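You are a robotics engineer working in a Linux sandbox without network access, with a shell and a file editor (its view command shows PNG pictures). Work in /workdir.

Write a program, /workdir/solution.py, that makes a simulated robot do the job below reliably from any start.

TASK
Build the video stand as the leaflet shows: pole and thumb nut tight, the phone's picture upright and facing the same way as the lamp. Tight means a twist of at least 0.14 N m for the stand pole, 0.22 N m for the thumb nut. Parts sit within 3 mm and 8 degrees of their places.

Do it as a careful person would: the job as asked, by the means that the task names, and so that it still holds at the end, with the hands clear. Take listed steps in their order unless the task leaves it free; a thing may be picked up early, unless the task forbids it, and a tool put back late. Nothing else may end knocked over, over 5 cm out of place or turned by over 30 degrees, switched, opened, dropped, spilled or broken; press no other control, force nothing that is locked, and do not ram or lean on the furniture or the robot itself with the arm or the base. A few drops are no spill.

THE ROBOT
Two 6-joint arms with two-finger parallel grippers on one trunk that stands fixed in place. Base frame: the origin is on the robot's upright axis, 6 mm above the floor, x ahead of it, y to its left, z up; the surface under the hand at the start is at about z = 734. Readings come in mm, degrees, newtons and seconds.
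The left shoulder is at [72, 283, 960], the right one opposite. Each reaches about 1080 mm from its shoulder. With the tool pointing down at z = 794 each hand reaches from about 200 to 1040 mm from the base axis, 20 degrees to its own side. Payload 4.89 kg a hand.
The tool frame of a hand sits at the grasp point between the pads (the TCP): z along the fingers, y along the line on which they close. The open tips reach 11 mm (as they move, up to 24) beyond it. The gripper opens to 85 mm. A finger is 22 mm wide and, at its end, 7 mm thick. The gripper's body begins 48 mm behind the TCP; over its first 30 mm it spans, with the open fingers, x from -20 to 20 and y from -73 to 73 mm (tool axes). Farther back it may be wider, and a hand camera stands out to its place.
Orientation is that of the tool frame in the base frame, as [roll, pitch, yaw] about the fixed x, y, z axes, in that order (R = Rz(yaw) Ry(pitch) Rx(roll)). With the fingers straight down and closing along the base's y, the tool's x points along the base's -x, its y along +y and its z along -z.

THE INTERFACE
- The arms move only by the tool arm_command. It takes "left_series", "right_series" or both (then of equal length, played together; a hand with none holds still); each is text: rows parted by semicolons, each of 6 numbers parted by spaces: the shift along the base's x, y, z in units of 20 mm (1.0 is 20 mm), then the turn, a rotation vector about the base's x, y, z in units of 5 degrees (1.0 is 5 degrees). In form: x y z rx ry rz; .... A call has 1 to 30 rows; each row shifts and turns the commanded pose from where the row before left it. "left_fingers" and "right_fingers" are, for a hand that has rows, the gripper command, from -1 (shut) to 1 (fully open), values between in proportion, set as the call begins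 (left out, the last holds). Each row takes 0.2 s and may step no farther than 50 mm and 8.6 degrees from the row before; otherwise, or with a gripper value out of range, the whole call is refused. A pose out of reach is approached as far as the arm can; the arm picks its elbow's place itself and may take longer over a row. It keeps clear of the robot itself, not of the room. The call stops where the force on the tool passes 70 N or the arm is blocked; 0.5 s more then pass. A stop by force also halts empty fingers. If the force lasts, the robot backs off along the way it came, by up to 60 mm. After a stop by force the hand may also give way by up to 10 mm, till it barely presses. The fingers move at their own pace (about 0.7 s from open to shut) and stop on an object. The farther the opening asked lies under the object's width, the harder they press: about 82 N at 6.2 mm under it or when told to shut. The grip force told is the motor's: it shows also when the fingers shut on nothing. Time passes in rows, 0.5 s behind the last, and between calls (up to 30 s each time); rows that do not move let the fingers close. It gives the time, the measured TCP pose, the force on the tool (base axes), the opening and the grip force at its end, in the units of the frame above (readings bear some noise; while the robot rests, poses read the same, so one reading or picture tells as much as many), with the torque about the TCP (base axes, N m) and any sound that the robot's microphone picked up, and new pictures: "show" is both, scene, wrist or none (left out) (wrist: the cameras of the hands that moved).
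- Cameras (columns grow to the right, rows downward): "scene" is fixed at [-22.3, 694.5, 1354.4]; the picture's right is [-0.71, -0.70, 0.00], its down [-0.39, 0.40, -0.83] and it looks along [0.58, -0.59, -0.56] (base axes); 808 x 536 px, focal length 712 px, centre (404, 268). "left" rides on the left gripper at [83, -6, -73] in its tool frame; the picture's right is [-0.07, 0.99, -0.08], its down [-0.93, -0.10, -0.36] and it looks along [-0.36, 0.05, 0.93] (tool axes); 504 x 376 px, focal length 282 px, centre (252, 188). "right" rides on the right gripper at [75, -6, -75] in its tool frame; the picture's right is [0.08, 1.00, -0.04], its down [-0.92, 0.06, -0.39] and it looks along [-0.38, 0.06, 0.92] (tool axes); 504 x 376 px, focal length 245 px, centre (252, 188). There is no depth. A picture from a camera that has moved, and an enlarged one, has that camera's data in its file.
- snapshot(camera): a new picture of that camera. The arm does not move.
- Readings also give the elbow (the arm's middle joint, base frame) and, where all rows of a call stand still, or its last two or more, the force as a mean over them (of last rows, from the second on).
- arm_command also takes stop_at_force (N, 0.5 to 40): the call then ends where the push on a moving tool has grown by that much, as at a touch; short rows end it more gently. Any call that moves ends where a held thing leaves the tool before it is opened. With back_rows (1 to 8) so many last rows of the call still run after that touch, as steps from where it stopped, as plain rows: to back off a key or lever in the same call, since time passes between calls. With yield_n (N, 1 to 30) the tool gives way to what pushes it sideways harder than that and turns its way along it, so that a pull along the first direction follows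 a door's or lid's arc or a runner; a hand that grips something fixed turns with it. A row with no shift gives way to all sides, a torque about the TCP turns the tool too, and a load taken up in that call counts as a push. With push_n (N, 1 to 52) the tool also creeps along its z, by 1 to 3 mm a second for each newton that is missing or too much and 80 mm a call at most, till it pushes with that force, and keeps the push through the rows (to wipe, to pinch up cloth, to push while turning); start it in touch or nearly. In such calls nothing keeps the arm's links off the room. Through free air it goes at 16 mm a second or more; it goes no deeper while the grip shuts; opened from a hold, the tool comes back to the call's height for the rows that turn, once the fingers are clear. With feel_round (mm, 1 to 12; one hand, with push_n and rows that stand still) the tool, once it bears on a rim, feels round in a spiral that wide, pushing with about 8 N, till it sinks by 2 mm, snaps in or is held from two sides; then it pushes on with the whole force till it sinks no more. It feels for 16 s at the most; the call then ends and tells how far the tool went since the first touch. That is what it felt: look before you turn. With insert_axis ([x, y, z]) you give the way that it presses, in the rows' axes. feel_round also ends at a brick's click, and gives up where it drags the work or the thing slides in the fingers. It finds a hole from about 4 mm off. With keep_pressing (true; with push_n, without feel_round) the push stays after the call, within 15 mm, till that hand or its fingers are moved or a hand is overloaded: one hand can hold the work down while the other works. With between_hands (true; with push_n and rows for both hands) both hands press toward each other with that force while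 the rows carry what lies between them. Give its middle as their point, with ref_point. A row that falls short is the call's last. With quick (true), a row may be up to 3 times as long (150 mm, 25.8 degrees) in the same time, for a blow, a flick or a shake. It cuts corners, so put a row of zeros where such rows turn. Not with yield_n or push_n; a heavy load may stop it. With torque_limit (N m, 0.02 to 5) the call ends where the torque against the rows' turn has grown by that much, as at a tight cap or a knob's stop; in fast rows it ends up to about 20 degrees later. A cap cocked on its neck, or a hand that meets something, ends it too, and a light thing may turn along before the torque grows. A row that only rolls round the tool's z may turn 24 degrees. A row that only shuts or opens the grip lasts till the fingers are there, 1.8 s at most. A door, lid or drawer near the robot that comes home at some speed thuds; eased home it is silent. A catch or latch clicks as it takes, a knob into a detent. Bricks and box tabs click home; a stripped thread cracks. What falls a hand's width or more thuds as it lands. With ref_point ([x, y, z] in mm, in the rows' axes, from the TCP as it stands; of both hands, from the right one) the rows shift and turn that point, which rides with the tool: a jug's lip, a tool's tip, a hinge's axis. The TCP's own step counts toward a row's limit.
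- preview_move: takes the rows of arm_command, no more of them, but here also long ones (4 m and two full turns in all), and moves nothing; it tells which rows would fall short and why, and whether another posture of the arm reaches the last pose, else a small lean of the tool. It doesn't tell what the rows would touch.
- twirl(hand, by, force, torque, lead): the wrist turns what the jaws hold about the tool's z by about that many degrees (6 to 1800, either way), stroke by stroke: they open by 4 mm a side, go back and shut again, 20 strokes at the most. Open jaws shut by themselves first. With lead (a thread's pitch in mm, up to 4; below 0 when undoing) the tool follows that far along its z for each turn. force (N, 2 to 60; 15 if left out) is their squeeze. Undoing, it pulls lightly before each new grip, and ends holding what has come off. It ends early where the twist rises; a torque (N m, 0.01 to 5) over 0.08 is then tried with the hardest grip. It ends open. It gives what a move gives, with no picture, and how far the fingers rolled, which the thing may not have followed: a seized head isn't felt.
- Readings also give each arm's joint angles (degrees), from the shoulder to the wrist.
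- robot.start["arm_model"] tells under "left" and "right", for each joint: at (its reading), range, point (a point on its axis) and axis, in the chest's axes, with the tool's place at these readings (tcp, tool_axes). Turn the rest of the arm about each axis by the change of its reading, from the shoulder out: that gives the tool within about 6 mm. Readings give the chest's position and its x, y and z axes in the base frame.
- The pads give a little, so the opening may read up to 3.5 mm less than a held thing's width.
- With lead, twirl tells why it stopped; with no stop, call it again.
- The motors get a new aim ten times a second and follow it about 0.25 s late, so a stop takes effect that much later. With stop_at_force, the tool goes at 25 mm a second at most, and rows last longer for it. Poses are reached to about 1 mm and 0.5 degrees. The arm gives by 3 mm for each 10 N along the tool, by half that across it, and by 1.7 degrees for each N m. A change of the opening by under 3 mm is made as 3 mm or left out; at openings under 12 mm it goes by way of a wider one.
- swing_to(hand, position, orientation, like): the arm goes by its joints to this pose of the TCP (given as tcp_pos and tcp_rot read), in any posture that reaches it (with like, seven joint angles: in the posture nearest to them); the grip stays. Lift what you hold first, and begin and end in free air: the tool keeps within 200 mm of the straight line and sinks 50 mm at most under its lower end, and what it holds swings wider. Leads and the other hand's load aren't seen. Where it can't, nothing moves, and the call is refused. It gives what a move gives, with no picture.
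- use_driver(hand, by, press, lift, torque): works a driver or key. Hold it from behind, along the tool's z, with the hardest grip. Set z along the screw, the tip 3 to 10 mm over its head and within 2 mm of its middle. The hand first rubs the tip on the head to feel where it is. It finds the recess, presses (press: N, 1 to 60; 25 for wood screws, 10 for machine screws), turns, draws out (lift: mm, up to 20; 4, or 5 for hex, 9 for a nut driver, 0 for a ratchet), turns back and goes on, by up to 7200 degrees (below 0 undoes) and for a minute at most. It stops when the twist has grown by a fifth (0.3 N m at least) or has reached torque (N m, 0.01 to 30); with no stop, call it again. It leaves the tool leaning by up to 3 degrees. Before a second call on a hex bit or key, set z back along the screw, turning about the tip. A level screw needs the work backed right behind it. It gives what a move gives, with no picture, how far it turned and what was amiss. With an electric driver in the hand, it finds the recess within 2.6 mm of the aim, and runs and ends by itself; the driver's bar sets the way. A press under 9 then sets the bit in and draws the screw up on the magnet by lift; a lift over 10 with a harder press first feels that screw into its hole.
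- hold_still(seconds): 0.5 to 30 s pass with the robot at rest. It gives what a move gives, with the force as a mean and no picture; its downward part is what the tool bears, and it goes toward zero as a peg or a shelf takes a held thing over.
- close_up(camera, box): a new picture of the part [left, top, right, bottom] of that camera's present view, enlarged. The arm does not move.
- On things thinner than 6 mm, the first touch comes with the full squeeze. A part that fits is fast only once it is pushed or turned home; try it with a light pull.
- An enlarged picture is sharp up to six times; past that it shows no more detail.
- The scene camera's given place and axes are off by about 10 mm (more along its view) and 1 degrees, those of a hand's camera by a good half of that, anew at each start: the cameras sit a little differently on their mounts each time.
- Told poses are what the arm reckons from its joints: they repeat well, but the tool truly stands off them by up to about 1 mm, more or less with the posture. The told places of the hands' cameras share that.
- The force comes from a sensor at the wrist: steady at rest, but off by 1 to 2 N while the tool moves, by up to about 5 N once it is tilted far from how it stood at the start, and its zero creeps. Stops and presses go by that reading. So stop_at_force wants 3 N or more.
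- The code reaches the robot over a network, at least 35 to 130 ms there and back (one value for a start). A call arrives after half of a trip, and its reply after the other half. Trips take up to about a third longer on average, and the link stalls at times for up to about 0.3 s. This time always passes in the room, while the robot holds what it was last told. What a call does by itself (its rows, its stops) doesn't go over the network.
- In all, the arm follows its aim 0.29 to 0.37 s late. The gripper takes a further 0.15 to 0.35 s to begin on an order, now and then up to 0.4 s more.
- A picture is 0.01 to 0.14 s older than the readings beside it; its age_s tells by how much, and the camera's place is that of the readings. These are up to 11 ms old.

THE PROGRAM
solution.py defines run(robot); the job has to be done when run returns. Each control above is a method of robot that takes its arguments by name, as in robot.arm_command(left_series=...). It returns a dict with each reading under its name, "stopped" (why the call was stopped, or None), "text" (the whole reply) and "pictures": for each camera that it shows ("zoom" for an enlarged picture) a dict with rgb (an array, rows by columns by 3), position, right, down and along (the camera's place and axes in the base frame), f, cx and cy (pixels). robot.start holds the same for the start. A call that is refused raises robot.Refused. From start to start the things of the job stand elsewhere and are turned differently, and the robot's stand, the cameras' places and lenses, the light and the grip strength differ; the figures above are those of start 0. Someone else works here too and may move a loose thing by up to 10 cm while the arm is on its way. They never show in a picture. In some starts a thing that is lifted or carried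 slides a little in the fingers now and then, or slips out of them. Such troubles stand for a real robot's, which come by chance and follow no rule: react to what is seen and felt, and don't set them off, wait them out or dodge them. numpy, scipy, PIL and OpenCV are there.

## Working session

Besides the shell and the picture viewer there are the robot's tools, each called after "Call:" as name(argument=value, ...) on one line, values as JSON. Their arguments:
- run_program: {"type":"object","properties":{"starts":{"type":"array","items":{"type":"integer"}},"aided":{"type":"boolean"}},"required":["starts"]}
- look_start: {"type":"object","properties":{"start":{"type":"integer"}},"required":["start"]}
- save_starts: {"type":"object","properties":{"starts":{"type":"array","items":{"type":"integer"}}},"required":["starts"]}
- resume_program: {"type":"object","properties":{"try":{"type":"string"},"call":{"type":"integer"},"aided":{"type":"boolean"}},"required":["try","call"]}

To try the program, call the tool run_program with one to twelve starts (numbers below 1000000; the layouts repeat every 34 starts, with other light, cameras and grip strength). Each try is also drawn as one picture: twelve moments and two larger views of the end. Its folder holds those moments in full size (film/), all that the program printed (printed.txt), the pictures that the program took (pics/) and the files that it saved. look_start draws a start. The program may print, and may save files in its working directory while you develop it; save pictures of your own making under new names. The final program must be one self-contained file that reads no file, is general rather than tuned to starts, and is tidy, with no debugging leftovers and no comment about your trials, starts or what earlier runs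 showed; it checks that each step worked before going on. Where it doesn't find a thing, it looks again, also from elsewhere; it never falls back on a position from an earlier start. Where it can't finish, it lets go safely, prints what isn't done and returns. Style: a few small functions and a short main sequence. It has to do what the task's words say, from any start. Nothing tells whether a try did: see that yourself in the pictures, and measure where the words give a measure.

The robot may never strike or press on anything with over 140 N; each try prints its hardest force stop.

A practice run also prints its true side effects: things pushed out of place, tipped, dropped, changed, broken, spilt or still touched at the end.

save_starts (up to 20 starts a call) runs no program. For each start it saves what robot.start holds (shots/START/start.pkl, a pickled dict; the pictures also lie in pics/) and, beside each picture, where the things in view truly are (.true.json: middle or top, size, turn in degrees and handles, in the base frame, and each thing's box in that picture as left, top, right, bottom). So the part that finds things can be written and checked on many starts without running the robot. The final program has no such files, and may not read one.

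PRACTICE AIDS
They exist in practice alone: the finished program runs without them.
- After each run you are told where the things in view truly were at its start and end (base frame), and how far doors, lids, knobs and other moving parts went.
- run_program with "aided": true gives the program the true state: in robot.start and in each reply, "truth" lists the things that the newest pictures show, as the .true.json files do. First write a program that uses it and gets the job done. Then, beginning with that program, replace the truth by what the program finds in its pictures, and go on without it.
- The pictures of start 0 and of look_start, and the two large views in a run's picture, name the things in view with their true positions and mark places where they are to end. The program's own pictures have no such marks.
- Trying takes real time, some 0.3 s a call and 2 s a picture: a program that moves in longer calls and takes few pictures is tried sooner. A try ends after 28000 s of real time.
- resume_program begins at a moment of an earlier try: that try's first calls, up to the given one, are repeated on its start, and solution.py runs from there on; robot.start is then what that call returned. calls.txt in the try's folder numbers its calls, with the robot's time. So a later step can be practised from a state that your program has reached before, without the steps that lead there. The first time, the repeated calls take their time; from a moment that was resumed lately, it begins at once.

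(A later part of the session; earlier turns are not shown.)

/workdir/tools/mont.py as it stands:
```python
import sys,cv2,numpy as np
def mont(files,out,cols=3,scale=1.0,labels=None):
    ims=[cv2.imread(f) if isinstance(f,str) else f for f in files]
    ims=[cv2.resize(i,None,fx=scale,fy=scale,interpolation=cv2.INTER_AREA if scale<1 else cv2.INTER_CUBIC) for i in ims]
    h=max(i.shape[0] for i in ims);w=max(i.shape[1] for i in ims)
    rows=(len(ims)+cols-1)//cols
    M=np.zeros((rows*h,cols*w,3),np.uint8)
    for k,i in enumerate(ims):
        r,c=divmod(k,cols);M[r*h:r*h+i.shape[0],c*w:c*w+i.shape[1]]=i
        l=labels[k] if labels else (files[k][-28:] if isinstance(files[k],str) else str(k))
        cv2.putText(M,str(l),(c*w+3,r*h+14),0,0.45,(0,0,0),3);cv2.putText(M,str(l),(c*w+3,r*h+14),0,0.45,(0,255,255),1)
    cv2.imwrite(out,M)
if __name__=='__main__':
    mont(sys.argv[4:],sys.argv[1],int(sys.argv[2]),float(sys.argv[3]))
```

```bash
cd /workdir && cat src/d_vision.py src/e_bench.py
```

```text
# ---------------------------------------------------------------- seeing

PICTURE = np.array([504, 376])
DIRECTIONS = 8


def ramp(value, low, high):
    return np.clip((value - low) / (high - low), 0, 1)


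def graded(shares):
    return (shares * 200 - 100).astype(np.int8)


def colour_cast(image):
    """The colour of grey in a picture: that of its bright pixels, the yellowish ones aside."""
    pixels = image.reshape(-1, 3)[::7] + 1.0
    pixels = pixels[(pixels.sum(1) > np.median(pixels.sum(1)) * 0.8) & (pixels.max(1) < 250)]
    blueness = pixels[:, 2] / pixels.sum(1)
    grey = pixels[blueness > np.percentile(blueness, 60)]
    return np.median(grey / grey.mean(1, keepdims=True), axis=0)


def joined(first, second):
    """Two tiles one above the other, evened out in brightness along their seam."""
    gain = np.sqrt(np.median((first[-1].sum(1) + 1.0) / (second[0].sum(1) + 1.0)))
    return np.vstack([first / gain, second * gain])


def in_sight(points, eye, bodies):
    """Whether each point is behind none of the bodies, given as (shape, frame)."""
    shown, rays = np.ones(len(points), bool), unit(points - eye)
    for shape, frame in bodies:
        middle = put(frame, shape.middle) - eye
        passing = shown & (middle @ middle - (rays @ middle) ** 2 < shape.radius ** 2)
        if passing.any():
            shown[passing] = ~shape.hides(put(inv(frame), (points - 1.5 * rays)[passing]), put(inv(frame), eye))
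    return shown


class View:
    """A hand camera's picture, with the camera's place and both hands as they stood."""

    def __init__(self, arm, picture, image, distance, hands):
        self.arm, self.hands = arm, hands
        self.told, self.focal = camera_pose(picture), picture["f"]
        self.centre = np.array([picture["cx"], picture["cy"]]) - 0.5
        self.image = np.ascontiguousarray((image / arm.white).clip(0, 255).round(), np.uint8)
        self.grain = distance / self.focal      # mm for each pixel
        self.nudge = np.zeros(3)                # what is left of the camera's error in this one picture
        self.blurred = lru_cache(maxsize=2)(partial(cv2.GaussianBlur, self.image, (0, 0)))

    @property
    def pose(self):
        return self.told @ self.arm.mount_error @ pose(self.nudge)

    @property
    def eye(self):
        return self.pose[:3, 3]

    def project(self, points):
        local = put(inv(self.pose), points)
        return local[..., :2] / np.maximum(local[..., 2:], 1) * self.focal + self.centre

    def frames(self, pixels):
        return ((pixels > 2) & (pixels < np.array(self.image.shape[1::-1]) - 3)).all(-1)

    def shows(self, points, others):
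        """Whether the points are in the picture and not behind a hand or one of the other things."""
        bodies = self.hands + [(thing.shape, thing.frame) for thing in others]
        return self.frames(self.project(points)) & in_sight(points, self.eye, bodies)

    @cached_property
    def clear(self):
        """The pixels that the hands leave free."""
        rows, columns = np.mgrid[4:self.image.shape[0]:8, 4:self.image.shape[1]:8]
        rays = np.c_[(np.c_[columns.ravel(), rows.ravel()] - self.centre) / self.focal, np.ones(rows.size)]
        free = self.shows(put(self.pose, rays * self.grain * self.focal), []).reshape(rows.shape)
        return cv2.resize(cv2.erode(free.astype(np.uint8), np.ones((3, 3))), self.image.shape[1::-1]) > 0

    @cached_property
    def colours(self):
        """For each of the parts' colours, how well each pixel has it, from -100 to 100."""
        hue, saturation, value = cv2.split(cv2.cvtColor(self.blurred(0.8) + np.float32(4), cv2.COLOR_RGB2HSV))
        value = value / np.percentile(value[::4, ::4], 85)

        def tint(middle, spread, least):
            off = np.abs((hue - middle + 180) % 360 - 180)
            return ramp(off, spread + 4, spread) * ramp(saturation, least - 0.06, least + 0.04) * ramp(value, 0.08, 0.16)
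        tints = [tint(220, 20, 0.45), tint(-3, 19, 0.5), tint(44, 21, 0.4), tint(155, 40, 0.25)]
        plain = 1 - np.max(tints, axis=0)
        beige = tint(45, 35, 0.11) * ramp(value, 0.3, 0.45) * plain
        return np.stack([*map(graded, (ramp(value, 0.68, 0.48) * plain, ramp(value, 0.35, 0.55) * plain, beige, *tints))])

    @cached_property
    def evidence(self):
        """The colour maps and, after them, a map for each direction of how near an edge is; 0 where a hand is."""
        image = self.blurred(max(0.8, 0.5 / self.grain))
        slope_x, slope_y = (cv2.Sobel(image, cv2.CV_32F, *order, scale=0.25) for order in ((1, 0), (0, 1)))
        scale, width = max(1, 0.6 / self.grain) / (image.mean(2) + 40), 2 * round(1.5 / self.grain) + 1
        maps = list(self.colours)
        for angle in np.arange(DIRECTIONS) * np.pi / DIRECTIONS:
            slope = cv2.addWeighted(slope_x, np.cos(angle), slope_y, np.sin(angle), 0)
            power = np.einsum("ijk,ijk->ij", slope, slope)
            aligned = power / (np.einsum("ijk,ijk->ij", slope_x, slope_x) + np.einsum("ijk,ijk->ij", slope_y, slope_y) + 1)
            strength = aligned ** 3 * power / (power + (0.2 / scale) ** 2)
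            maps.append(graded(cv2.blur(cv2.dilate(strength, np.ones((width, width))), (width, width))))
        return np.stack(maps) * self.clear

    def sample(self, layers, pixels):
        columns, rows = np.moveaxis(pixels.round().astype(int), -1, 0)
        _, height, width = self.evidence.shape
        return self.evidence[layers, rows.clip(0, height - 1), columns.clip(0, width - 1)] * self.frames(pixels)

    def unexplained(self, colour, points, others):
        """Whether each point shows the colour where none of the other things would give it."""
        known = np.zeros(self.image.shape[:2], np.uint8)
        for thing in filter(self.covers, others):
            for own, hull in zip(thing.shape.colours, thing.shape.hulls):
                if own in (colour, ANY):
                    corners = self.project(put(thing.frame, hull.points)).clip(-1e4, 1e4).round().astype(np.int32)
                    cv2.fillConvexPoly(known, cv2.convexHull(corners), 1)
        pixels = self.project(points)
        known = ndimage.map_coordinates(cv2.dilate(known, np.ones((7, 7))), pixels.T[::-1], order=0)
        return (self.sample(colour, pixels) > 0) & (known == 0)

    def agreement(self, thing, places, origin):
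        """A quick score for the thing, shifted from the origin to each of the places."""
        eye, shifts = put(inv(thing.frame), self.eye), (self.project(places) - self.project(origin))[:, None]
        (edges, across, _), (skin, colours) = thing.shape.seen_edges(eye, 110), thing.shape.seen_skin(eye, 70)
        pixels = self.project(put(thing.frame, edges))
        right, down = (self.project(put(thing.frame, edges + across)) - pixels).T
        directions = ANY + np.round(np.arctan2(down, right) / np.pi * DIRECTIONS).astype(int) % DIRECTIONS
        return sum(self.sample(layers, at + shifts).sum(1) / max(1, len(layers))
                   for layers, at in [(directions, pixels), (colours, self.project(put(thing.frame, skin)))])

    def has(self, colours, pixels):
        """How well each pixel has its colour, from 0 to 1."""
        columns, rows = np.moveaxis(pixels.round().astype(int), -1, 0)
        _, height, width = self.colours.shape
        return self.colours[colours % ANY, rows.clip(0, height - 1), columns.clip(0, width - 1)] / 200 + 0.5

    def nearest_edges(self, points, across, colours, reach):
        """For points on a model's edges: how far off the pictured edge is, and how much it counts."""
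        reach = max(reach, 3 * self.grain)
        steps, stride = np.linspace(-reach, reach, 25), reach / 12 / self.grain
        pixels = self.project(points[:, None] + across[:, None] * steps[:, None]).astype(np.float32)
        profile = cv2.remap(self.blurred(max(0.7, round(0.6 * stride, 1))), pixels, None, cv2.INTER_CUBIC,
                            borderMode=cv2.BORDER_REPLICATE).astype(float)
        slope = norm(profile[:, 2:] - profile[:, :-2], axis=2) / min(1, stride)
        before, here, after = slope[:, :-2], slope[:, 1:-1], slope[:, 2:]
        contrast = (here / (profile[:, 2:-2].mean(2) + 40)) ** 2
        weights = ((here >= before) & (here > after)) * contrast / (contrast + 0.06)
        weights *= np.exp(-(1.5 * steps[2:-2] / reach) ** 2)
        aside = unit(pixels[:, -1:] - pixels[:, :1]) * (2 + stride)
        within, beyond = (self.has(colours[:, None], pixels[:, 2:-2] + way * aside) for way in (-1, 1))
        weights *= np.where(colours[:, None] == ANY, 0.7, (0.1 + 0.9 * within) * (1 - 0.7 * beyond * (colours[:, None] != PALE)))
        best = np.arange(len(points)), weights.argmax(1)
        between = np.clip(0.5 * (before - after)[best] / ((before - 2 * here + after)[best] - 1e-6), -1, 1)
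        return steps[best[1] + 2] + between * reach / 12, weights[best]

    def outline(self, thing, others, reach):
        """The thing's edge points that show here and the way across each, with what nearest_edges tells about them."""
        points, across, colours = thing.shape.seen_edges(put(inv(thing.frame), self.eye), 700)
        points, across = put(thing.frame, points), across @ thing.pose[:3, :3].T
        shown = self.shows(points, [other for other in others if other.name != thing.name])
        if not shown.any():
            return np.zeros((0, 3)), np.zeros((0, 3)), np.zeros(0), np.zeros(0)
        return (points[shown], across[shown], *self.nearest_edges(points[shown], across[shown], colours[shown], reach))

    def covers(self, thing):
        """The share of the thing that lies within the picture."""
        return self.frames(self.project(put(thing.frame, thinned(thing.shape.cloud, 80)))).mean()


def fit(groups, views, others, reaches, calibrate=False, level=(), locked=0 * Z):
    """Moves each group of things as one until their edges lie on the pictured ones, in ever finer rounds.

    The first thing of a group counts most; if it is among the level ones, the group keeps its tilt. The first group
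    doesn't turn about the locked axis. With calibrate, the cameras' mounts and the size of the very first thing are
    found as well. Gives each group's likeness.
    """
    arms = list(dict.fromkeys(view.arm for view in views))
    sizes = [6] * len(groups) + [3] * len(views) + [6] * len(arms) + [1]
    keys = [id(item) for item in (*groups, *views, *arms)] + ["size"]
    slots = dict(zip(keys, np.split(np.arange(sum(sizes)), np.cumsum(sizes))))

    def motion(points, across, pivot):
        return np.c_[across, np.radians(np.cross(points - pivot, across))]

    for reach in reaches:
        blocks, offsets, weights = [np.zeros((0, sum(sizes)))], [[]], [[]]
        for view, group in product(views, groups):
            for thing in filter(view.covers, group):
                points, across, offset, weight = view.outline(thing, others, reach)
                block, axes = np.zeros((len(points), sum(sizes))), view.pose[:3, :3]
                block[:, slots[id(group)]] = motion(points, across, group[0].middle)
                block[:, slots[id(view)]] = -across @ axes
                if calibrate:
                    block[:, slots[id(view.arm)]] = -motion(points, across, view.eye) @ np.kron(np.eye(2), axes)
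                    block[:, -1] = (thing is groups[0][0]) * (across * (points - thing.pose[:3, 3])).sum(1) / 300
                blocks.append(block)
                offsets.append(offset)
                weights.append(weight * (1 if thing is group[0] else 0.15))
        stiffness, pull = np.full(sum(sizes), 0.02), np.zeros(sum(sizes))
        for view in views:
            stiffness[slots[id(view)]], pull[slots[id(view)]] = 8, -8 * view.nudge
        for group in groups:
            stiffness[slots[id(group)][3:5]] += 1e6 * (group[0] in level)
        stiffness = np.diag(stiffness)
        stiffness[3:6, 3:6] += 1e6 * np.outer(locked, locked)
        step = robust_step(np.vstack(blocks), np.concatenate(offsets), np.concatenate(weights), stiffness, pull, reach)
        for group in groups:
            (shift, turn), pivot = step[slots[id(group)]].reshape(2, 3), group[0].middle
            for thing in group:
                thing.pose = pose(shift) @ turned(thing.pose, turn, pivot)
        for view in views:
            view.nudge = view.nudge + step[slots[id(view)]]
        for arm in arms:
            arm.mount_error = arm.mount_error @ pose(*step[slots[id(arm)]].reshape(2, 3))
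        groups[0][0].size *= 1 + step[-1] / 300
    scores = [likeness(group, views, others) for group in groups]
    for view in views:
        view.nudge = np.zeros(3)
    return scores


def robust_step(jacobian, offsets, weights, stiffness, pull, reach):
    """Damped least squares that pays less and less heed to stray offsets."""
    step = np.zeros(len(stiffness))
    for spread in (0.8, 0.5, 0.3, 0.25, 0.25):
        weighted = jacobian.T * weights / (1 + ((offsets - jacobian @ step) / (spread * reach)) ** 2) ** 2
        step = np.linalg.solve(weighted @ jacobian + stiffness, weighted @ offsets + pull)
    return step


def likeness(group, views, others):
    """How well the pictures bear out the poses of these things, by their edges and colours, from 0 to 1."""
    edges, colours = [], []
    for thing, view in product(group, views):
        if view.covers(thing):
            edges += list(view.outline(thing, others, 1.5)[3])
            points, expected = thing.shape.seen_skin(put(inv(thing.frame), view.eye), 300)
            points = put(thing.frame, points)
            shown = view.shows(points, [other for other in others if other.name != thing.name])
            colours += list(view.has(expected[shown], view.project(points[shown])))
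    return np.mean(edges) * np.mean(colours) if min(len(edges), len(colours)) > 15 else 0.0


def coloured(colour, views, grid):
    """Which points of the grid have the colour from most sides."""
    points = grid.reshape(-1, 3)
    left = np.arange(len(points))
    agree, differ = np.zeros((2, len(points)), np.int8)
    for view in views:
        votes = view.sample(colour, view.project(points[left]))
        agree[left] += votes > 0
        differ[left] += votes < 0
        left = left[differ[left] <= len(views) / 3]
    return ((agree >= 2) & (agree >= 1.5 * differ + 1)).reshape(grid.shape[:3])


def blobs(colour, views, grid, chosen, others):
    """Clumps of the chosen points whose colour the known things don't account for, largest first."""
    fresh = np.zeros(chosen.shape, np.int8)
    fresh[chosen] = sum(view.unexplained(colour, grid[chosen], others).astype(int) for view in views)
    labels, points = ndimage.label(fresh >= 2)[0][fresh >= 2], grid[fresh >= 2]
    return sorted((points[labels == label] for label in np.unique(labels)), key=len, reverse=True)


def guesses(thing, tilt, views, places):
    """The thing at rest in this tilt, turned and placed in the two ways that match the pictures best, with scores."""
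    anchor, middle, ranked = thing.shape.hulls[0].points.mean(0), places.mean(0), []
    upright = tilt[0] % 180 == 0 and tilt[1] == 0
    for yaw in range(0, thing.kind.symmetry if upright else 360, 5 if thing.shape.radius > 65 else ROUND):
        attitude = pose(turn=Z * yaw) @ pose(turn=(*tilt, 0))
        height = -put(attitude, thing.shape.corners - anchor)[:, 2].min() * thing.size * Z
        guess = replace(thing, pose=pose(middle + height) @ attitude @ pose(-anchor * thing.size))
        score = sum(view.agreement(guess, places + height, middle + height) for view in views) + np.zeros(len(places))
        ranked.append((score.max(), replace(thing, pose=pose(places[score.argmax()] - middle) @ guess.pose)))
    return best_first(ranked)[:2]


# ---------------------------------------------------------------- moving about and looking

TABLE_ABOUT = 734
DETOURS = (0, 0), (0, 50), (60, 0), (0, 110), (130, 0), (0, 190), (70, 140), (0, 280), (180, 180)     # back and up
CAMERA_SLANT = 25       # between a camera's axis and its tool's


def vantages(arm, target, bearings, slants, distances):
    """Tool poses from which the camera looks at the target along a bearing, slanted from the plumb line."""
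    camera = arm.mount @ arm.mount_error
    for distance, slant, bearing, side in product(distances, slants, bearings, (1, -1)):
        tool = pose(turn=Z * (bearing + 90 - 90 * side)) @ pose(turn=Y * (180 + CAMERA_SLANT - side * slant))
        yield pose(target - put(tool @ camera, distance * Z)) @ tool


class Space:
    """The free room among the table, some things and, if given, the other arm."""

    def __init__(self, bench, things, other=None):
        self.bench = bench
        bodies = [(thing.shape, thing.frame) for thing in things] + ([(other.hand, other.tool)] if other else [])
        points = np.vstack([put(frame, shape.cloud) for shape, frame in bodies])
        self.points = points[bench.height(points) > 1]
        self.tree = KDTree(self.points)
        self.balls = other.links(other.joints) if other else np.zeros((1, 3))

    def beside(self, shape, frame):
        """The least gap between a body and anything that stands on the table."""
        near = self.points[self.tree.query_ball_point(put(frame, shape.middle), shape.radius + 30)]
        return min(shape.gap(put(inv(frame), near)).min(initial=99), shape.gap(put(inv(frame), self.balls)).min() - LINK_RADIUS)

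    def under(self, shape, frame):
        return self.bench.height(put(frame, shape.corners)).min()

    def round_hand(self, arm, tool):
        return min(gap(shape, tool @ frame) for shape, frame in arm.bodies for gap in (self.beside, self.under))

    def round_links(self, arm, joints):
        """The least gap round the arm's links, which also keep to the robot's front and the board's surroundings."""
        balls = arm.links(joints)
        gaps = [self.tree.query(balls, distance_upper_bound=200)[0], self.bench.height(balls),
                cdist(balls, self.balls).min(1) - LINK_RADIUS,
                np.maximum(norm(balls[:, :2], axis=1) - 110, balls[:, 2] - arm.chest[2, 3] - 60)]
        if self.bench.board.pose is not None:
            local = put(inv(self.bench.board.pose), balls)
            gaps += [BOARD_HALF[0] + 380 - np.abs(local[:, 0]), BOARD_HALF[1] + 350 - local[:, 1]]
        return np.min(gaps) - LINK_RADIUS


class Bench:
    """The robot and what it knows of the things before it."""

    def __init__(self, robot):
        self.robot = robot
        self.arms = [Arm(robot, "left"), Arm(robot, "right")]
        self.board, self.leaflet, self.parts = Thing("work board", BOARD), Thing("leaflet", LEAFLET), kit()

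    def other(self, arm):
        return self.arms[arm is self.arms[0]]

    def things(self, *but):
        """The things whose places are known."""
        return [thing for thing in (self.board, self.leaflet, *self.parts) if thing.pose is not None and thing not in but]

    def stand(self, first):
        """All that is built so far, beginning with this part of it."""
        return [first] + [part for part in self.parts if part.fitted and part is not first]

    def height(self, points):
        """How high each point is over the board or the table."""
        if self.board.pose is None:
            return points[..., 2] - TABLE_ABOUT - BOARD_TOP
        local = put(inv(self.board.frame), points)
        return (local[..., 2] - BOARD_TOP * (np.abs(local[..., :2]) < BOARD_HALF - 0.5).all(-1)) * self.board.size

    def ground(self, points):
        """The places on the board or the table right under the points."""
        return points - self.height(points)[..., None] * Z

    def route(self, arm, goal, other=None):
        """Poses that take the hand to the goal, round whatever is in the way, or None."""
        end = arm.solve(goal)
        if end is None:
            return None
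        space = Space(self, self.things(arm.load), other)
        ends = [(tool, space.round_hand(arm, tool)) for tool in (arm.aim, goal)]
        if ends[1][1] < 2 or space.round_links(arm, end) < 15:
            return None

        def wanted(tool):
            return min(25, *(room - 2 + max(0, norm((tool - at)[:3, 3]) - 80) / 5 for at, room in ends))

        def free(stations, least=-np.inf):
            return all(space.round_hand(arm, tool) >= max(least, wanted(tool))
                       for a, b in pairwise(stations) for tool in line(a, b, 25))

        def ways_out(tool, joints):
            outs = [pose(Z * up) @ tool @ pose(-Z * back) for back, up in DETOURS]
            return [(rank, out, arm.solve(out, joints) if rank else joints) for rank, out in enumerate(outs) if free([tool, out])]
        pairs = sorted(product(ways_out(arm.aim, arm.joints), ways_out(goal, end)), key=lambda pair: pair[0][0] + pair[1][0])
        for least, ((_, rise, first), (_, sink, last)) in product((12, 2), pairs):
            if first is not None and last is not None:
                swing = np.linspace(first, last, int(np.abs(last - first).max() / 3) + 2)
                stations = [rise, *(arm.forward(joints)[0] for joints in swing[1:-1]), sink]
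                if all(space.round_links(arm, joints) > 15 for joints in swing[:0:-3]) and free([rise] + stations, least):
                    return line(arm.aim, rise) + in_rows(stations) + line(sink, goal)
        return None

    def travel(self, arm, goals):
        """Takes the hand to the first of the goals that it can get to; an idle arm makes way for it."""
        other = self.other(arm)
        for goal in goals:
            route = self.route(arm, goal, other)
            if not route and not other.busy and self.route(arm, goal):
                route = first_of(self.park(other, [place]) and self.route(arm, goal, other) for place in other.parks)
            if route:
                arm.follow(route)
                self.settle()
                if arm.near(goal):
                    return True
                arm.barred.append(goal)
        return False

    def go(self, arm, goal):
        if not self.travel(arm, [goal]):
            self.get_clear(arm)
            if not self.travel(arm, [goal]):
                arm.barred.append(goal)
                raise Setback(f"the {arm.side} hand found no way to its goal")

    def get_clear(self, arm):
        """Feels its way up into free air, sideways first if something is above the hand or its load."""
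        space = Space(self, self.things(arm.load), self.other(arm))

        def way(shift):
            return [pose(shift) @ arm.aim, pose(shift + 100 * Z) @ arm.aim]

        def worth(shift):
            rooms = [space.round_hand(arm, tool) for a, b in pairwise([arm.aim, *way(shift)]) for tool in line(a, b, 15)]
            return min(15, *rooms) + np.clip(rooms, 0, 25).mean() / 10 - norm(shift) / 100
        shifts = [put(pose(turn=Z * bearing), X * length) for length in (50, 100, 160) for bearing in range(0, 360, 30)]
        for tool in way(max([0 * X, *shifts], key=worth)):
            if arm.move(tool, step=5, stop_at_force=6):
                break

    def set_fingers(self, arm, opening):
        """Sets the empty hand's opening, rising first where it lacks the room."""
        if abs(opening - arm.opening) > 2:
            if Space(self, self.things(), self.other(arm)).beside(hand_shape(opening), arm.tool) < 2:
                self.park(arm)
            arm.fingers(opening)

    def park(self, arm, places=None):
        route = first_of(self.route(arm, place, self.other(arm)) for place in places or arm.parks)
        if route and not arm.near(route[-1]):
            arm.follow(route + route[-1:])
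        return bool(route)

    def settle(self):
        reply = self.robot.hold_still(seconds=0.5)
        for arm in self.arms:
            arm.read(reply)

    def picture(self, arm, centre, half):
        corners = np.r_[centre - half, centre + half].clip(0, np.tile(PICTURE, 2))
        return self.robot.close_up(camera=arm.side, box=corners.tolist())["pictures"]["zoom"]

    def wide_view(self, arm, distance):
        """All that the camera sees, in four enlarged tiles."""
        tiles = [[self.picture(arm, PICTURE * (x, y) / 4, PICTURE / 4) for y in (1, 3)] for x in (1, 3)]
        image = joined(*(joined(upper["rgb"], lower["rgb"]).swapaxes(0, 1) for upper, lower in tiles)).swapaxes(0, 1)
        if arm.white is None:
            arm.white = colour_cast(image)
        return View(arm, tiles[0][0], image, distance, [(each.hand, each.tool) for each in self.arms])

    def close_view(self, arm, target, span):
        """An enlarged picture of so many mm round the target."""
        local = put(inv(arm.tool @ arm.mount @ arm.mount_error), target)
        half = np.clip(span / local[2] * arm.focal / PICTURE[1], 1 / 6, 1) * PICTURE / 2
        picture = self.picture(arm, np.clip(local[:2] / local[2] * arm.focal + PICTURE / 2, half, PICTURE - half), half)
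        return View(arm, picture, picture["rgb"], local[2], [(each.hand, each.tool) for each in self.arms])
```

```bash
cd /workdir && cat dev/trace.py dev/off.py; cat build.sh; cat tools/lg.sh; ls tries | tail -20 2>/dev/null || ls
```

```text
import traceback
BENCH = []; TIGHT = []
def traced(name, before=None, after=None):
    f = globals()[name]
    def g(*a, **k):
        if before: before(*a, **k)
        r = f(*a, **k)
        if after: after(r, *a, **k)
        return r
    globals()[name] = g
def short(part): return part.name.replace(' ', '_').replace("'", '')
def aided(): return bool(Spy.truth)
traced('survey', lambda b: BENCH.append(b), lambda r, b: (log('surveyed; missing', [p.name for p in b.parts if p.pose is None], 'k %.3f' % b.board.size), save_state(b, 'survey')))
traced('install', lambda b, p: (log('=====', p.name), save_state(b, short(p) + '_again' * p.fitted)))
traced('grasp', lambda b, p, plan: (log('grasp', p.name, plan.arm.side, 'cost %.1f w %.1f lean %.0f/%.0f' % (plan.cost, plan.width, lean(p.pose @ inv(plan.hold)), lean(plan.target @ inv(plan.hold))), 'err', error_of(p) if aided() else '')),
       lambda r, b, p, plan: feel(plan.arm, '   held', p.pose @ inv(plan.hold)))
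traced('lower', None, lambda r, arm, target, depth: feel(arm, '   lowered %.1f' % r, target @ inv(arm.hold)))
def _ti(r, part, plan, torque, push):
    b = BENCH[0]; feel(plan.arm, '   tighten %s %.2f push %d roll %.0f' % (r, torque, push, plan.arm.roll), on_axis(plan.arm, part))
    log('   Mz', ' '.join(MZ)); MZ.clear()
    if not r: EVENTS.append(f'c{Spy.n} loose')
    if aided(): truly(b, *b.parts[:4]); TIGHT.append([(true_of(b.parts[i]) or {}).get('yaw') for i in (0, 1, 3)])
def _t0(part, plan, *a):
    MZ.clear(); feel(plan.arm, '   snug roll %.0f' % plan.arm.roll, on_axis(plan.arm, part))
    if aided(): truly(BENCH[0], *BENCH[0].parts[:4])
traced('tighten', _t0, _ti)
MZ = []; _follow = Arm.follow
def _fo(arm, poses, opening=None, **o):
    r = _follow(arm, poses, opening, **o)
    if 'push_n' in o: MZ.append('%d' % round(100 * arm.moment[2]))
    return r
Arm.follow = _fo
traced('set_down', lambda b, arm, t: log('set_down', arm.load.name, t[:3, 3], 'tilt %.0f' % angle_between(t[:3, 2], Z)))
traced('hand_over', lambda b, p, *a: log('hand_over', p.name))
traced('sweep', lambda b, bearings: log('sweep', bearings))
traced('sight', None, lambda r, b, t: log('   sight', t.name, len(r), 'views', 'LOST' if t.pose is None else error_of(t) if aided() else t.middle))
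def verdict(b):
    for c in ('scene', 'left', 'right'): b.robot.snapshot(camera=c)
    T = {p.name: true_of(p) if p.pose is not None else None for p in b.parts}; out = []; bad = []
    def frame(p):
        t = T[p.name]; sym = p.kind.symmetry; own = heading(p.pose)
        yaw = own if sym == ROUND else own + (t['yaw'] - own + sym / 2) % sym - sym / 2 if p.kind is not LAMP else t['yaw'] - 90 * round((t['yaw'] - own) / 90)
        return pose(t['centre'], Z * yaw) @ pose(-p.shape.middle * p.size)
    for p in b.parts[1:]:
        if not T[p.name] or not T[p.parent.name]: bad.append(p.name + '?'); continue
        d = put(inv(frame(p.parent)), frame(p)[:3, 3]) - np.multiply(p.seat, p.size); tilt = T[p.name].get('tilt') or 0
        out += ['%s %.1f/%d' % (p.name[-5:], norm(d), tilt)] * bool(norm(d) > 1.9 or tilt > 2)
        if norm(d) > 2.6 or tilt > 6: bad.append(p.name)
    for p in b.parts[8], b.parts[13]:
        if T[p.name] and T['cross bar']:
            d = (T[p.name]['yaw'] - T['cross bar']['yaw'] + 180) % 360 - 180; out.append('yaw %d' % d)
            if abs(d) > 5: bad.append(p.name + ' yaw')
    out.append('turns %s' % [T[n] and T[n].get('yaw') for n in ('stand foot', 'stand pole', 'thumb nut')] + ' were %s' % TIGHT[-1:])
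    log('VERDICT', 'OK' if not bad else f'BAD {bad}', '|', ' '.join(out))
def guarded(body, robot):
    try: body(robot)
    except Exception: traceback.print_exc(file=sys.stdout); EVENTS.insert(0, 'CRASH')
    print('-' * 1800)
    if BENCH and aided(): verdict(BENCH[0])
    print('EVENTS', ' '.join(EVENTS)[:600])
_print = print; EVENTS = []
def print(*a, **k):
    if a and str(a[0]).startswith(('Trying', 'Stopped')): EVENTS.append(f'c{Spy.n} ' + a[0].replace('Trying again: ', ''))
    _print(*a, **k)
_run = run
def run(robot): guarded(_run, Spy(robot))
def resume_with(robot, path):
    global Bench, survey
    robot = Spy(robot); b = load_state(robot, path); BENCH.append(b)
    _install = install; Bench = lambda r: b; survey = lambda b: None
    done = [p for p in b.parts if p.fitted]; globals()['install'] = lambda b, p: done.remove(p) if p in done else _install(b, p)
    if b.parts[1].fitted:
        _ls = locate_stand
        def once(b): globals()['locate_stand'] = _ls
        globals()['locate_stand'] = once
    guarded(_run, robot)
traced('press_home', lambda b, p: aided() and truly(b, p.parent, p), lambda r, b, p: aided() and truly(b, p.parent, p))
_move = Arm.move
def _mo(arm, goal, step=45, **o):
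    r = _move(arm, goal, step, **o)
    if step == 1: feel(arm, '     pull', goal)
    if sys._getframe(1).f_code.co_name == 'press_home' and o:
        feel(arm, '      press %s' % bool(r), goal); BENCH[0].robot.snapshot(camera=BENCH[0].other(arm).side); aided() and truly(BENCH[0], BENCH[0].parts[9], BENCH[0].parts[12])
    return r
Arm.move = _mo

def _ct(r, b, arm, slack):
    part = arm.load; feel(arm, '   caught %s rise %.1f roll %.0f' % (bool(r), (part.pose - part.seats()[0])[2, 3], arm.roll), on_axis(arm, part)); aided() and truly(b, part.parent, part)
    r or EVENTS.append(f'c{Spy.n} uncaught')
traced('catch_thread', lambda b, arm, slack: log('   start roll %.0f lean %.1f slack %.1f' % (arm.roll, lean(arm.tool), slack)), _ct)
import os; os.environ["OFFLINE"]="1"
import sys,glob; sys.path[:0]=['/workdir/dev','/workdir/tools']
import core
from core import *
from mont import mont
from types import SimpleNamespace as NS
def unpack(b,packed):
    out=[]
    for p in packed:
        arm=b.arms[p['side']=='right']; arm.white=np.ones(3); arm.mount_error=p['mount_error']
        t=p['told']
        v=View(arm,dict(right=t[:3,0],down=t[:3,1],along=t[:3,2],position=t[:3,3],f=p['focal'],cx=p['centre'][0]+.5,cy=p['centre'][1]+.5),cv2.imdecode(p['png'],1),p['grain']*p['focal'],[(hand_shape(o),f) for o,f in p['hands']])
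        out.append(v)
    return out
def survey_of(s):
    f=sorted(glob.glob(f'/workdir/runs/*_start{s}/survey.pkl'))[-1]
    d=pickle.load(open(f,'rb')); b=Bench(NS(start=d['start'])); b.board.pose,b.board.size=d['board']
    return b,unpack(b,d['views']),d['truth']
def calibrated(s):
    b,views,truth=survey_of(s); calibrate(b,views); return b,views,truth
HAVE=sorted({int(f.split('start')[1].split('/')[0]) for f in glob.glob('/workdir/runs/01[1-9]_*/survey.pkl')+glob.glob('/workdir/runs/0[2-9]?_*/survey.pkl')+glob.glob('/workdir/runs/[1-9]??_*/survey.pkl')})
def crops(b,views,p,n=5,r=40,zoom=3):
    out=[]
    for v in sorted([v for v in views if v.shows(p[None],[])[0]],key=lambda v:norm(v.eye-p)/v.focal)[:n]:
        im=overlay(v,b.things(),b.things(),zoom); u=v.project(p)*zoom
        out.append(cv2.getRectSubPix(im,(2*r*zoom,2*r*zoom),(float(u[0]),float(u[1]))))
    return out+[np.zeros((8,8,3),np.uint8)]*(n-len(out))
def measured(f):
    d=pickle.load(open(f,'rb')); t=d['things']; run=f.rsplit('/',1)[0]
    st=pickle.load(open(sorted(glob.glob(run+'/state_*.pkl'))[0],'rb')); b=Bench(NS(start=st['start']))
    by={x.name:x for x in (b.board,b.leaflet,*b.parts)}
    for n,p,s in d['others']+t: by[n].pose,by[n].size=p,s
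    views=unpack(b,d['views']); part=by[t[0][0]]; group=[by[x[0]] for x in t[1:]]
    i=int(np.argmin([norm(h[1][:3,3]-part.middle) for h in views[0].hands]))
    return b,views,part,group,views[0].hands[i][1],i
def from_pics(run,state,a,z):
    """views rebuilt from the run's pictures a..z: list of (number, view, wide)"""
    b=load_state(NS(Refused=KeyboardInterrupt),f'/workdir/runs/{run}/state_{state}.pkl'); P=[]
    for f in glob.glob(f'/workdir/runs/{run}/pics/*_zoom.png'):
        n=int(f.split('/')[-1].split('_')[0])
        if a<=n<=z: P.append(dict(json.load(open(f[:-3]+'json')),n=n,file=f))
    P.sort(key=lambda p:p['n']); out=[]
    def rgb(p): return cv2.imread(p['file'])[...,::-1]
    while P:
        p=P[0]; wide=len(P)>3 and norm(np.subtract(P[3]['position'],p['position']))<1
        arm=min(b.arms,key=lambda a:abs(p['f']/2-a.focal)) if wide else b.arms[int(p['position'][1]<-50)]
        hands=[(hand_shape(85),camera_pose(p)@inv(arm.mount))]
        if wide:
            im=joined(*(joined(rgb(u),rgb(l)).swapaxes(0,1) for u,l in (P[:2],P[2:4]))).swapaxes(0,1)
            out.append((p['n'],View(arm,p,im,1.5*arm.focal,hands),True)); P=P[4:]
        else: out.append((p['n'],View(arm,p,rgb(p),220,hands),False)); P=P[1:]
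    return b,out
#!/bin/bash
# build.sh            -> final program;  build.sh dev [main]  -> with logging hooks (and another main)
cd /workdir
python - "$@" <<'PY'
import sys,glob
files=sorted(glob.glob('src/*.py'))
core="\n\n\n".join(open(f).read().strip("\n") for f in files)+"\n"
open('dev/core.py','w').write(core+"\n\n"+open('dev/hooks.py').read())
out=core
if len(sys.argv)>1:
    for f in ['dev/hooks.py']+[f'dev/{n}.py' for n in sys.argv[2:]]: out+="\n\n"+open(f).read()
open('solution.py','w').write(out)
compile(out,'solution.py','exec')
PY
python -c "import runpy; runpy.run_path('/workdir/solution.py')['run']" || echo BUILD BROKEN
#!/bin/bash
# lg.sh run from to : log lines between two call numbers
awk -v a=$2 -v b=$3 '{ if (match($0,/\|c[0-9]+\]/)) c=substr($0,RSTART+2,RLENGTH-3)+0; if (c>=a && c<=b && $0 !~ /STATE/ && NF) print }' /workdir/runs/$1/printed.txt | sed 's/^\[ *[0-9]*| *[0-9]*|/[/; s/  */ /g' | cut -c1-${4:-190}ls: cannot access 'tries': No such file or directory
```

```bash
cd /workdir && cat src/f_search.py src/g_plan.py
```

```text
# ---------------------------------------------------------------- finding things

LIKELY = 0.25       # the least likeness at which a thing counts as seen
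SURE = 0.38         # the likeness from which no better pose is sought
WORK_AREA = (-480, -220), (480, 290)
ROUNDS = (8, 6, 4, 3, 2, 1.5)


def find_board(bench):
    """A first pose of the board, from the beige that the cameras see from high up; gives the views that this took."""
    xs, ys = np.mgrid[100:1000:3, -600:600:3]
    plane, views = np.dstack([xs, ys, np.full(xs.shape, TABLE_ABOUT + BOARD_TOP)]), []
    for ahead, aside in (580, 180), (430, 220), (700, 300):
        for arm in bench.arms:
            target = np.array([ahead, aside * arm.sign, TABLE_ABOUT])
            bench.travel(arm, vantages(arm, target, (0,), (5, 15), (560, 500, 450)))
            views.append(bench.wide_view(arm, 500))
        beige = sum(view.sample(BEIGE, view.project(plane)).astype(int) for view in views) > 0
        labels = ndimage.label(ndimage.binary_opening(beige, iterations=3))[0]
        sizes = np.bincount(labels[labels > 0], minlength=1)
        centre, sides, yaw = cv2.minAreaRect(plane[sizes[labels] > sizes.max() / 5][:, :2].astype(np.float32))
        if np.allclose(sorted(sides, reverse=True), 2 * BOARD_HALF, rtol=0.2):
            yaw = (yaw + 90 * (sides[0] < sides[1])) % 180 - 180
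            bench.board.pose, bench.board.size = pose((*centre, TABLE_ABOUT), Z * yaw), max(sides) / 2 / BOARD_HALF[0]
            return views
    raise Setback("the work board is nowhere to be seen")


def sweep(bench, bearings):
    """Wide views of each half of the board and the table round it."""
    views = []
    for arm in bench.arms:
        bench.park(bench.other(arm))
        target, distance = put(bench.board.pose, np.array([-200 * arm.sign, 15, 0])), 1.5 * arm.focal
        for bearing in np.multiply(bearings, -arm.sign) + heading(bench.board.pose) + 90:
            if bench.travel(arm, vantages(arm, target, (bearing,), (27, 18, 9), (distance, distance + 50))):
                views.append(bench.wide_view(arm, distance))
    return views


def calibrate(bench, views):
    """Finds the board, the size of the set and how the cameras truly sit on the hands."""
    outline = replace(bench.board, kind=BOARD_OUTLINE)
    fit([[outline]], views, [], (30, 24, 18, 12, 8), calibrate=True)
    bench.board = replace(outline, kind=BOARD)
    fit([[bench.board]], views, [], (8, 6, 6, 4, 4, 3, 2, 1.5), calibrate=True)
    for part in bench.parts:
        part.size = bench.board.size


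def grid_over(bench, low, high):
    """Points over a stretch of the table, given by two corners in the board's frame."""
    points = np.moveaxis(np.mgrid[low[0]:high[0]:3, low[1]:high[1]:3, 0:1], 0, -1)
    return bench.ground(put(bench.board.pose, points)) + np.arange(3, 72, 3)[:, None] * Z


def flipped(thing, turn):
    return replace(thing, pose=turned(thing.pose, thing.pose[:3, :3] @ turn, thing.middle))


def settled(bench, views, guess):
    """The guess fitted to the pictures, in its tilt unless another is clearly better, with its likeness."""
    kept, free, others = replace(guess), replace(guess), bench.things()
    return best_first([(fit([[kept]], views, others, ROUNDS, level=[kept])[0], kept),
                       (fit([[free]], views, others, ROUNDS[:3] + ROUNDS)[0] - 0.04, free)])[0]


def bettered(settle, score, thing):
    """A poor match, settled anew from poses round about it, since what has fallen may lean anyhow."""
    best = score, thing
    for angle in (25, 42, 16) if score < SURE else ():
        axes, last = (X, Y, Z, -X, -Y, -Z), best[1]
        guessed = [flipped(last, turn) for turn in (*np.multiply(axes, angle), *thing.kind.twins)]
        guessed += [replace(last, pose=last.pose @ pose(12 * axis)) for axis in axes]
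        best = best_first([best, *map(settle, guessed)])[0]
    return best if best[0] > max(score, LIKELY) + 0.05 else (score, thing)


def rough_match(bench, thing, blob, views):
    """The quick score of the thing in the blob, with the best guesses at its pose and the views that show it."""
    middle = blob.mean(0)
    views = [view for view in views if view.shows(middle[None], [])[0]]
    views = sorted(views, key=lambda view: norm(view.eye - middle) / view.focal)[:5]
    places = thinned(np.unique(bench.ground(blob).round(), axis=0), 500)
    ranked = best_first(guess for tilt in thing.kind.rests for guess in guesses(thing, tilt, views, places))
    return ranked[0][0] / (len(views) + 1), [guess for score, guess in ranked[:4] if score > 0], views


def match(bench, views, guess):
    """The guess fitted to the views, with its likeness; that is less if it floats or is sunk in."""
    score, thing = settled(bench, views, guess)
    return score * (1 - 0.3 * ramp(abs(bench.height(put(thing.frame, thing.shape.corners)).min()), 4, 10)), thing


def search(bench, wanted, views, grid):
    """Gives a pose to each missing one of the wanted things that the views show, from the largest to the smallest."""
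    wanted = [thing for thing in wanted if thing.pose is None]
    chosen = {colour: coloured(colour, views, grid) for colour in {thing.shape.colours[0] for thing in wanted}}
    for thing in sorted(wanted, key=lambda thing: -thing.shape.radius):
        colour, length = thing.shape.colours[0], extent(thing.shape.hulls[0].points)
        large = [blob for blob in blobs(colour, views, grid, chosen[colour], bench.things()) if extent(blob) > 0.35 * length]
        rough = best_first(rough_match(bench, thing, blob, views) for blob in large[:12])
        if found := [(*match(bench, near, guess), near) for _, guessed, near in rough[:3] for guess in guessed]:
            score, best, near = best_first(found)[0]
            score, best = bettered(partial(match, bench, near), score, best)
            thing.pose = best.pose if score > LIKELY else None


def survey(bench):
    """Finds the board, the leaflet and the parts, looking again from elsewhere while any is missing."""
    views = find_board(bench) + sweep(bench, (0, 90, 180, -90))
    calibrate(bench, views)
    for bearings in (), (45, -45), (135, -135):
        views += sweep(bench, bearings) if bearings else []
        search(bench, [bench.leaflet], views, grid_over(bench, (-100, 170), (300, 380)))
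        search(bench, bench.parts, views, grid_over(bench, *WORK_AREA))
        if all(thing.pose is not None for thing in (bench.leaflet, *bench.parts)):
            break
    fit([[thing] for thing in bench.things(bench.leaflet)], views, bench.things(), (3, 2, 1.5), True, level=bench.parts)


def go_and_see(bench, arm, points, eyes, slants, distance, share=0.55):
    """Takes the hand's camera to where it sees that share of the points, from another side than those eyes do."""
    middle, other = points.mean(0), bench.other(arm)
    bodies = [(thing.shape, thing.frame) for thing in bench.things()
              if thing.shape.gap(put(inv(thing.frame), points)).max() > 1] + [(other.hand, other.tool)]

    def good(tool):
        eye = (tool @ arm.mount)[:3, 3]
        return (all(45 < angle_between(eye - middle, taken - middle) < 140 for taken in eyes)
                and in_sight(points, eye, bodies).mean() > share)
    bearings = np.multiply((-45, -15, -75, 15, -105, 45, -135, 90, 135, 180), arm.sign)
    bench.set_fingers(arm, OPEN)
    return bench.travel(arm, filter(good, vantages(arm, middle, bearings, slants, (distance, distance + 90))))


def close_views(bench, thing):
    """Two enlarged views of the thing from different sides, by the nearer hand if it can."""
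    views, points, radius = [], put(thing.frame, thinned(thing.shape.cloud, 60)), thing.shape.radius
    for arm in sorted(bench.arms, key=lambda arm: -arm.sign * thing.middle[1]):
        while len(views) < 2 and not arm.busy and go_and_see(
                bench, arm, points, [view.eye for view in views], (50, 30), 170 + radius):
            views.append(bench.close_view(arm, thing.middle, 2 * radius + 40))
    return views


def phone_marks(bench, phone, views):
    """How well the phone's faces bear out its pose.

    Its picture has a warm sky over dark hills, and its green back has two lenses in an upper corner.
    """
    def warmth(xs, side, z):
        points, seen = put(phone.frame, np.array([(x, 4.3 * side, z) for x in xs])), []
        for view in views:
            if unit(view.eye - phone.middle) @ phone.pose[:3, 1] * side > 0.2:
                columns, rows = view.project(points[view.shows(points, bench.things(bench.parts[-1]))]).round().astype(int).T
                seen += [(red - green) / (red + green) for red, green, _ in view.blurred(0.8)[rows, columns] + 10.0]
        return np.mean(seen) if seen else np.nan
    sky, hills = (warmth((-52, -36, 36, 52), -1, z) for z in (50, 14))
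    lenses, blank, back = warmth((-52, -36), 1, 50), warmth((-15, 36, 52), 1, 50), warmth((-40, 0, 40), 1, 32)
    return np.nansum([sky, sky - hills, -back, lenses - blank, 0.03 * phone.pose[2, 2]])


def sight(bench, thing):
    """Measures the thing's pose from near by and gives the views; where it isn't there, its place is forgotten."""
    views = close_views(bench, thing)
    settle = partial(settled, bench, views)
    score, best = bettered(settle, *best_first(settle(flipped(thing, turn)) for turn in (0 * Z, *thing.kind.twins))[0])
    if thing.kind is PHONE:
        best = max((flipped(best, axis * 180) for axis in (0 * Z, Z, X, Y)), key=lambda way: phone_marks(bench, way, views))
    thing.pose = best.pose if score > LIKELY else None
    return views


def locate(bench, thing):
    """Sights the thing; where it is no longer in its place, searches for it from ever new sides and on its seat.

    The diffuser's ends look alike: where it has toppled, the lower one is that which is nearer to where it stood.
    """
    last = bench.board.pose if thing.pose is None else thing.pose
    for attempt in range(7):
        if attempt == 2 and thing.parent and thing.parent.fitted:
            thing.pose = pose(Z * 3) @ thing.seats()[0]
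        if thing.pose is None:
            search(bench, [thing], sweep(bench, np.array([0, 100, -100]) + 25 * attempt), grid_over(bench, *WORK_AREA))
        views = [] if thing.pose is None else sight(bench, thing)
        if thing.pose is not None:
            if thing.kind is DIFFUSER and abs(thing.pose[2, 2]) < 0.7:
                thing.pose = min(thing.pose, flipped(thing, X * 180).pose, key=lambda way: norm((way - last)[:2, 3]))
            return views
    raise Setback(f"the {thing.name} is nowhere to be seen")


def locate_bar(bench, bar):
    """Measures the stand's place and turn by its bar; tells whether that is still about where it was."""
    views, axle = close_views(bench, bar), bar.pose[:3, 3]
    spin = max(range(-80, 81, 2), key=lambda spin: sum(
        view.agreement(replace(bar, pose=turned(bar.pose, Z * spin, axle)), axle[None], axle) for view in views) - abs(spin) / 20)
    for part in bench.stand(bar):
        part.pose = turned(part.pose, Z * spin, axle)
    return fit([bench.stand(bar)], views, bench.things(), ROUNDS, level=[bar])[0] > LIKELY


def locate_stand(bench):
    """Measures where the foot is by now, with all that is fitted to it."""
    foot, pole, bar, *_ = bench.parts
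    if bar.fitted and locate_bar(bench, bar):
        return
    locate(bench, foot)
    for part in bench.stand(foot)[:0:-1]:
        part.pose = pose((pole.seats()[0] - pole.pose)[:3, 3]) @ part.pose
    if bar.fitted:
        locate_bar(bench, bar)
# ---------------------------------------------------------------- choosing a grip

APPROACH = 35       # the straight last stretch to a grip, and the first one away from it
MEETING = 500, 0, 1060      # where one hand passes a part to the other


@dataclass
class Plan:
    arm: Arm
    hold: np.ndarray        # the part's pose in the tool frame
    target: np.ndarray      # the pose that the part is to get
    width: float
    squeeze: float
    cost: float

    @property
    def opening(self):
        return wide_enough(self.width)


def wide_enough(width):
    return min(round(width) + 10, OPEN)


def lean(tool):
    return angle_between(tool[:3, 2], -Z)


def holds(part, target, most_lean):
    """The ways to hold the part both as it lies and at the target, as (cost, grip, hold); the plainest first."""
    found = []
    for rank, grip in enumerate(part.kind.grips):
        for yaw, flip, pitch, depth in product(grip.yaws, (-90, 90), range(0, 360, 15), grip.depths):
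            tool = (pose(np.multiply(grip.point, part.size), X * grip.roll) @ pose(turn=Z * (yaw + flip))
                    @ pose(turn=Y * pitch) @ pose(Z * (depth * part.size - tip_reach(grip.width * part.size))))
            taking, leaving = lean(part.pose @ tool), lean(target @ tool)
            if taking < 70 and leaving < most_lean:
                cost = (taking / 30) ** 2 + (leaving / 30) ** 2 + leaving / 30 + 0.5 * rank + 0.7 * grip.depths.index(depth)
                found.append((cost + 4 * abs((part.pose @ tool)[2, 1]), grip, inv(tool)))
    return sorted(found, key=lambda item: item[0])


def strain(space, arm, hand, tool, lift):
    """The cost of working at this pose: it grows as the room shrinks and the arm twists, and is infinite where it can't."""
    stations = [tool, tool @ pose(-Z * APPROACH / 2), tool @ pose(-Z * APPROACH), pose(Z * lift) @ tool]
    room = space.beside(hand, tool) if space.under(hand, tool) > 0.8 else 0
    joints = arm.solve(tool) if room > 1 else None
    if joints is None or space.round_links(arm, joints) < 18:
        return np.inf
    room = min(room, *(space.beside(hand, station) for station in stations[1:]))
    for station in stations[2:]:
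        there = arm.solve(station, joints) if room > 1 else None
        if there is None or not space.bench.other(arm).can_yield(arm, station, there):
            return np.inf
    return 12 / min(room, 12) - 1 + (joints[6] / 150) ** 4 + ((joints[5] - 90) / 60) ** 4 + ramp(-arm.sign * tool[1, 3], -100, 300)


def plans(bench, part, targets, most_lean, start=None):
    """The ways for one hand to take the part from the start to one of the targets, all tilted alike; the best first."""
    space, found, known = Space(bench, bench.things(part)), [], {}
    part = part if start is None else replace(part, pose=start)

    def cost_at(arm, width, tool):
        key = arm.side, width, tuple((tool * (30, 30, 30, 1)).round().ravel())
        if key not in known:
            known[key] = strain(space, arm, hand_shape(round(width), wide_enough(width)), tool, part.kind.depth + 15)
        return known[key]
    for plain, grip, hold in holds(part, targets[0], most_lean):
        while found and found[0].cost <= plain:
            yield found.pop(0)
        width = grip.width * part.size
        if hand_shape(round(width) + 4).gap(put(hold, part.shape.cloud * part.size)).min() < 0:
            continue
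        for arm, target in product(bench.arms, targets):
            cost = plain + cost_at(arm, width, part.pose @ inv(hold))
            if cost < np.inf:
                cost += cost_at(arm, width, target @ inv(hold))
            if cost < np.inf:
                found.append(Plan(arm, hold, target, width, grip.squeeze, cost + norm(turn_between(part.pose, target)) / 900))
        found.sort(key=lambda plan: plan.cost)
    yield from found


def direct_plan(bench, part, seats, start=None):
    """The best way to take the part straight to a seat, or None; what has a thread is held along its axis."""
    return next(plans(bench, part, seats, 3 if part.kind.torque else 50, start), None)


def free_places(bench, part, attitude):
    """Poses for the part, tilted as given, at a few roomy places on the board."""
    places = put(bench.board.frame, np.mgrid[-280:281:20, -100:101:20, BOARD_TOP:BOARD_TOP + 1].reshape(3, -1).T)
    room = KDTree(Space(bench, bench.things()).points[:, :2]).query(places[:, :2])[0] - part.shape.radius
    worth = room.clip(max=50) - norm(places[:, :2] - (540, part.middle[1] / 2), axis=1) / 12
    chosen = []
    for place in places[np.argsort(-worth)]:
        if len(chosen) < 3 and all(norm(place - other) > 80 for other in chosen):
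            chosen.append(place)
    corners = put(attitude, part.shape.corners * part.size)
    underside = np.r_[corners[:, :2].mean(0), corners[:, 2].min()]
    return [pose(place, Z * turn) @ pose(-underside) @ attitude for place in chosen for turn in range(0, 360, 45)]


def moving_plan(bench, part, attitude):
    """A way to set the part down at a roomy place, tilted as given and turned otherwise than it is, or None."""
    targets = [place for place in free_places(bench, part, attitude) if norm(turn_between(part.pose, place)) > 60]
    return next(plans(bench, part, targets, 70), None)


def staging_plan(bench, part, seats, attitude):
    """A way to set the part down, tilted as given, where it can then be taken straight to a seat, or None."""
    ways = islice(plans(bench, part, free_places(bench, part, attitude), 70), 60)
    firsts = {id(plan.target): plan for plan in reversed(list(ways))}
    return next((plan for plan in sorted(firsts.values(), key=lambda plan: plan.cost)[:6]
                 if direct_plan(bench, part, seats, plan.target)), None)


def share_part(first, second):
    """Whether two hands can hold the part together, and either can come or go meanwhile."""
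    a, b = (hand_shape(round(plan.width), plan.opening) for plan in (first, second))
    between = first.hold @ inv(second.hold)
    return first.arm is not second.arm and between[2, 2] < 0.3 and all(
        a.gap(put(pose(Z * leaving) @ between @ pose(-Z * coming), b.cloud)).min() > 4
        for leaving, coming in [(0, 0), (APPROACH, 0), (0, APPROACH)])


def relay_plans(bench, part, seats):
    """A way for one hand to hold the part out, and one for the other to take it from there to a seat, or None."""
    takings = islice(plans(bench, part, [part.pose], 50), 40)
    leavings = [plan for seat in seats[:2] for plan in islice(plans(bench, part, [seat], 3 if part.kind.torque else 20, seat), 20)]
    space = Space(bench, bench.things(part))
    for first, second in sorted(product(takings, leavings), key=lambda pair: pair[0].cost + pair[1].cost):
        if share_part(first, second):
            a, b = first.hold[2, :3], second.hold[2, :3]
            even = Rotation.align_vectors([Y * first.arm.sign, -Z], [b - a, a + b + 1e-3])[0].as_rotvec(degrees=True)
            for roll in 0, -25, 25:
                meeting = pose(MEETING, Y * roll) @ pose(turn=even) @ pose(-part.shape.middle)
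                if all(strain(space, plan.arm, hand_shape(plan.opening), meeting @ inv(plan.hold) @ pose(-Z * back), 0) < 7
                       for plan in (first, second) for back in (0, APPROACH)):
                    return replace(first, target=meeting), second
    return None


def roomiest(bench, bar):
    """The bar's seats that leave the most room over the loose parts, with its front towards the robot if it may be."""
    loose = [(KDTree(put(thing.frame, thing.shape.cloud)[:, :2]), min(thing.shape.radius / 30, 2))
             for thing in bench.things(bench.board, bar) if not thing.fitted]
    outline = np.r_[bar.shape.cloud, CRADLE.shape.cloud + (*BAR_SOCKETS[2], 0)][::9] * bar.size

    def crowding(seat):
        return norm(turn_between(seat, bench.board.pose)) / 300 + sum(
            weight * ramp(tree.query(put(seat, outline)[:, :2])[0].min(), 60, 0) ** 2 for tree, weight in loose)
    return sorted(bar.seats(), key=crowding)[:2]
```

```bash
cd /workdir && grep -n "=====" runs/034_start14/printed.txt | cut -c1-80 | head -12; grep -n "=====" runs/030_start5/printed.txt | cut -c1-80 | sed -n 7,9p
```

```text
5:[  316| 103|c64] ===== stand pole
47:[  686| 112|c172] ===== cross bar
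63:[  738| 114|c200] ===== thumb nut
93:[ 1180| 119|c293] ===== lamp's riser
109:[ 1232| 122|c326] ===== microphone's riser
125:[ 1283| 125|c358] ===== phone cradle
141:[ 1336| 128|c391] ===== microphone holder
228:[ 1584| 144|c533] ===== video lamp
244:[ 1642| 147|c564] ===== microphone
260:[ 1684| 149|c592] ===== amber diffuser
276:[ 1755| 151|c627] ===== lamp battery
292:[ 1813| 154|c658] ===== windscreen
133:[ 1287| 126|c389] ===== microphone holder
211:[ 1542| 144|c533] ===== video lamp
226:[ 1601| 147|c567] ===== microphone
```

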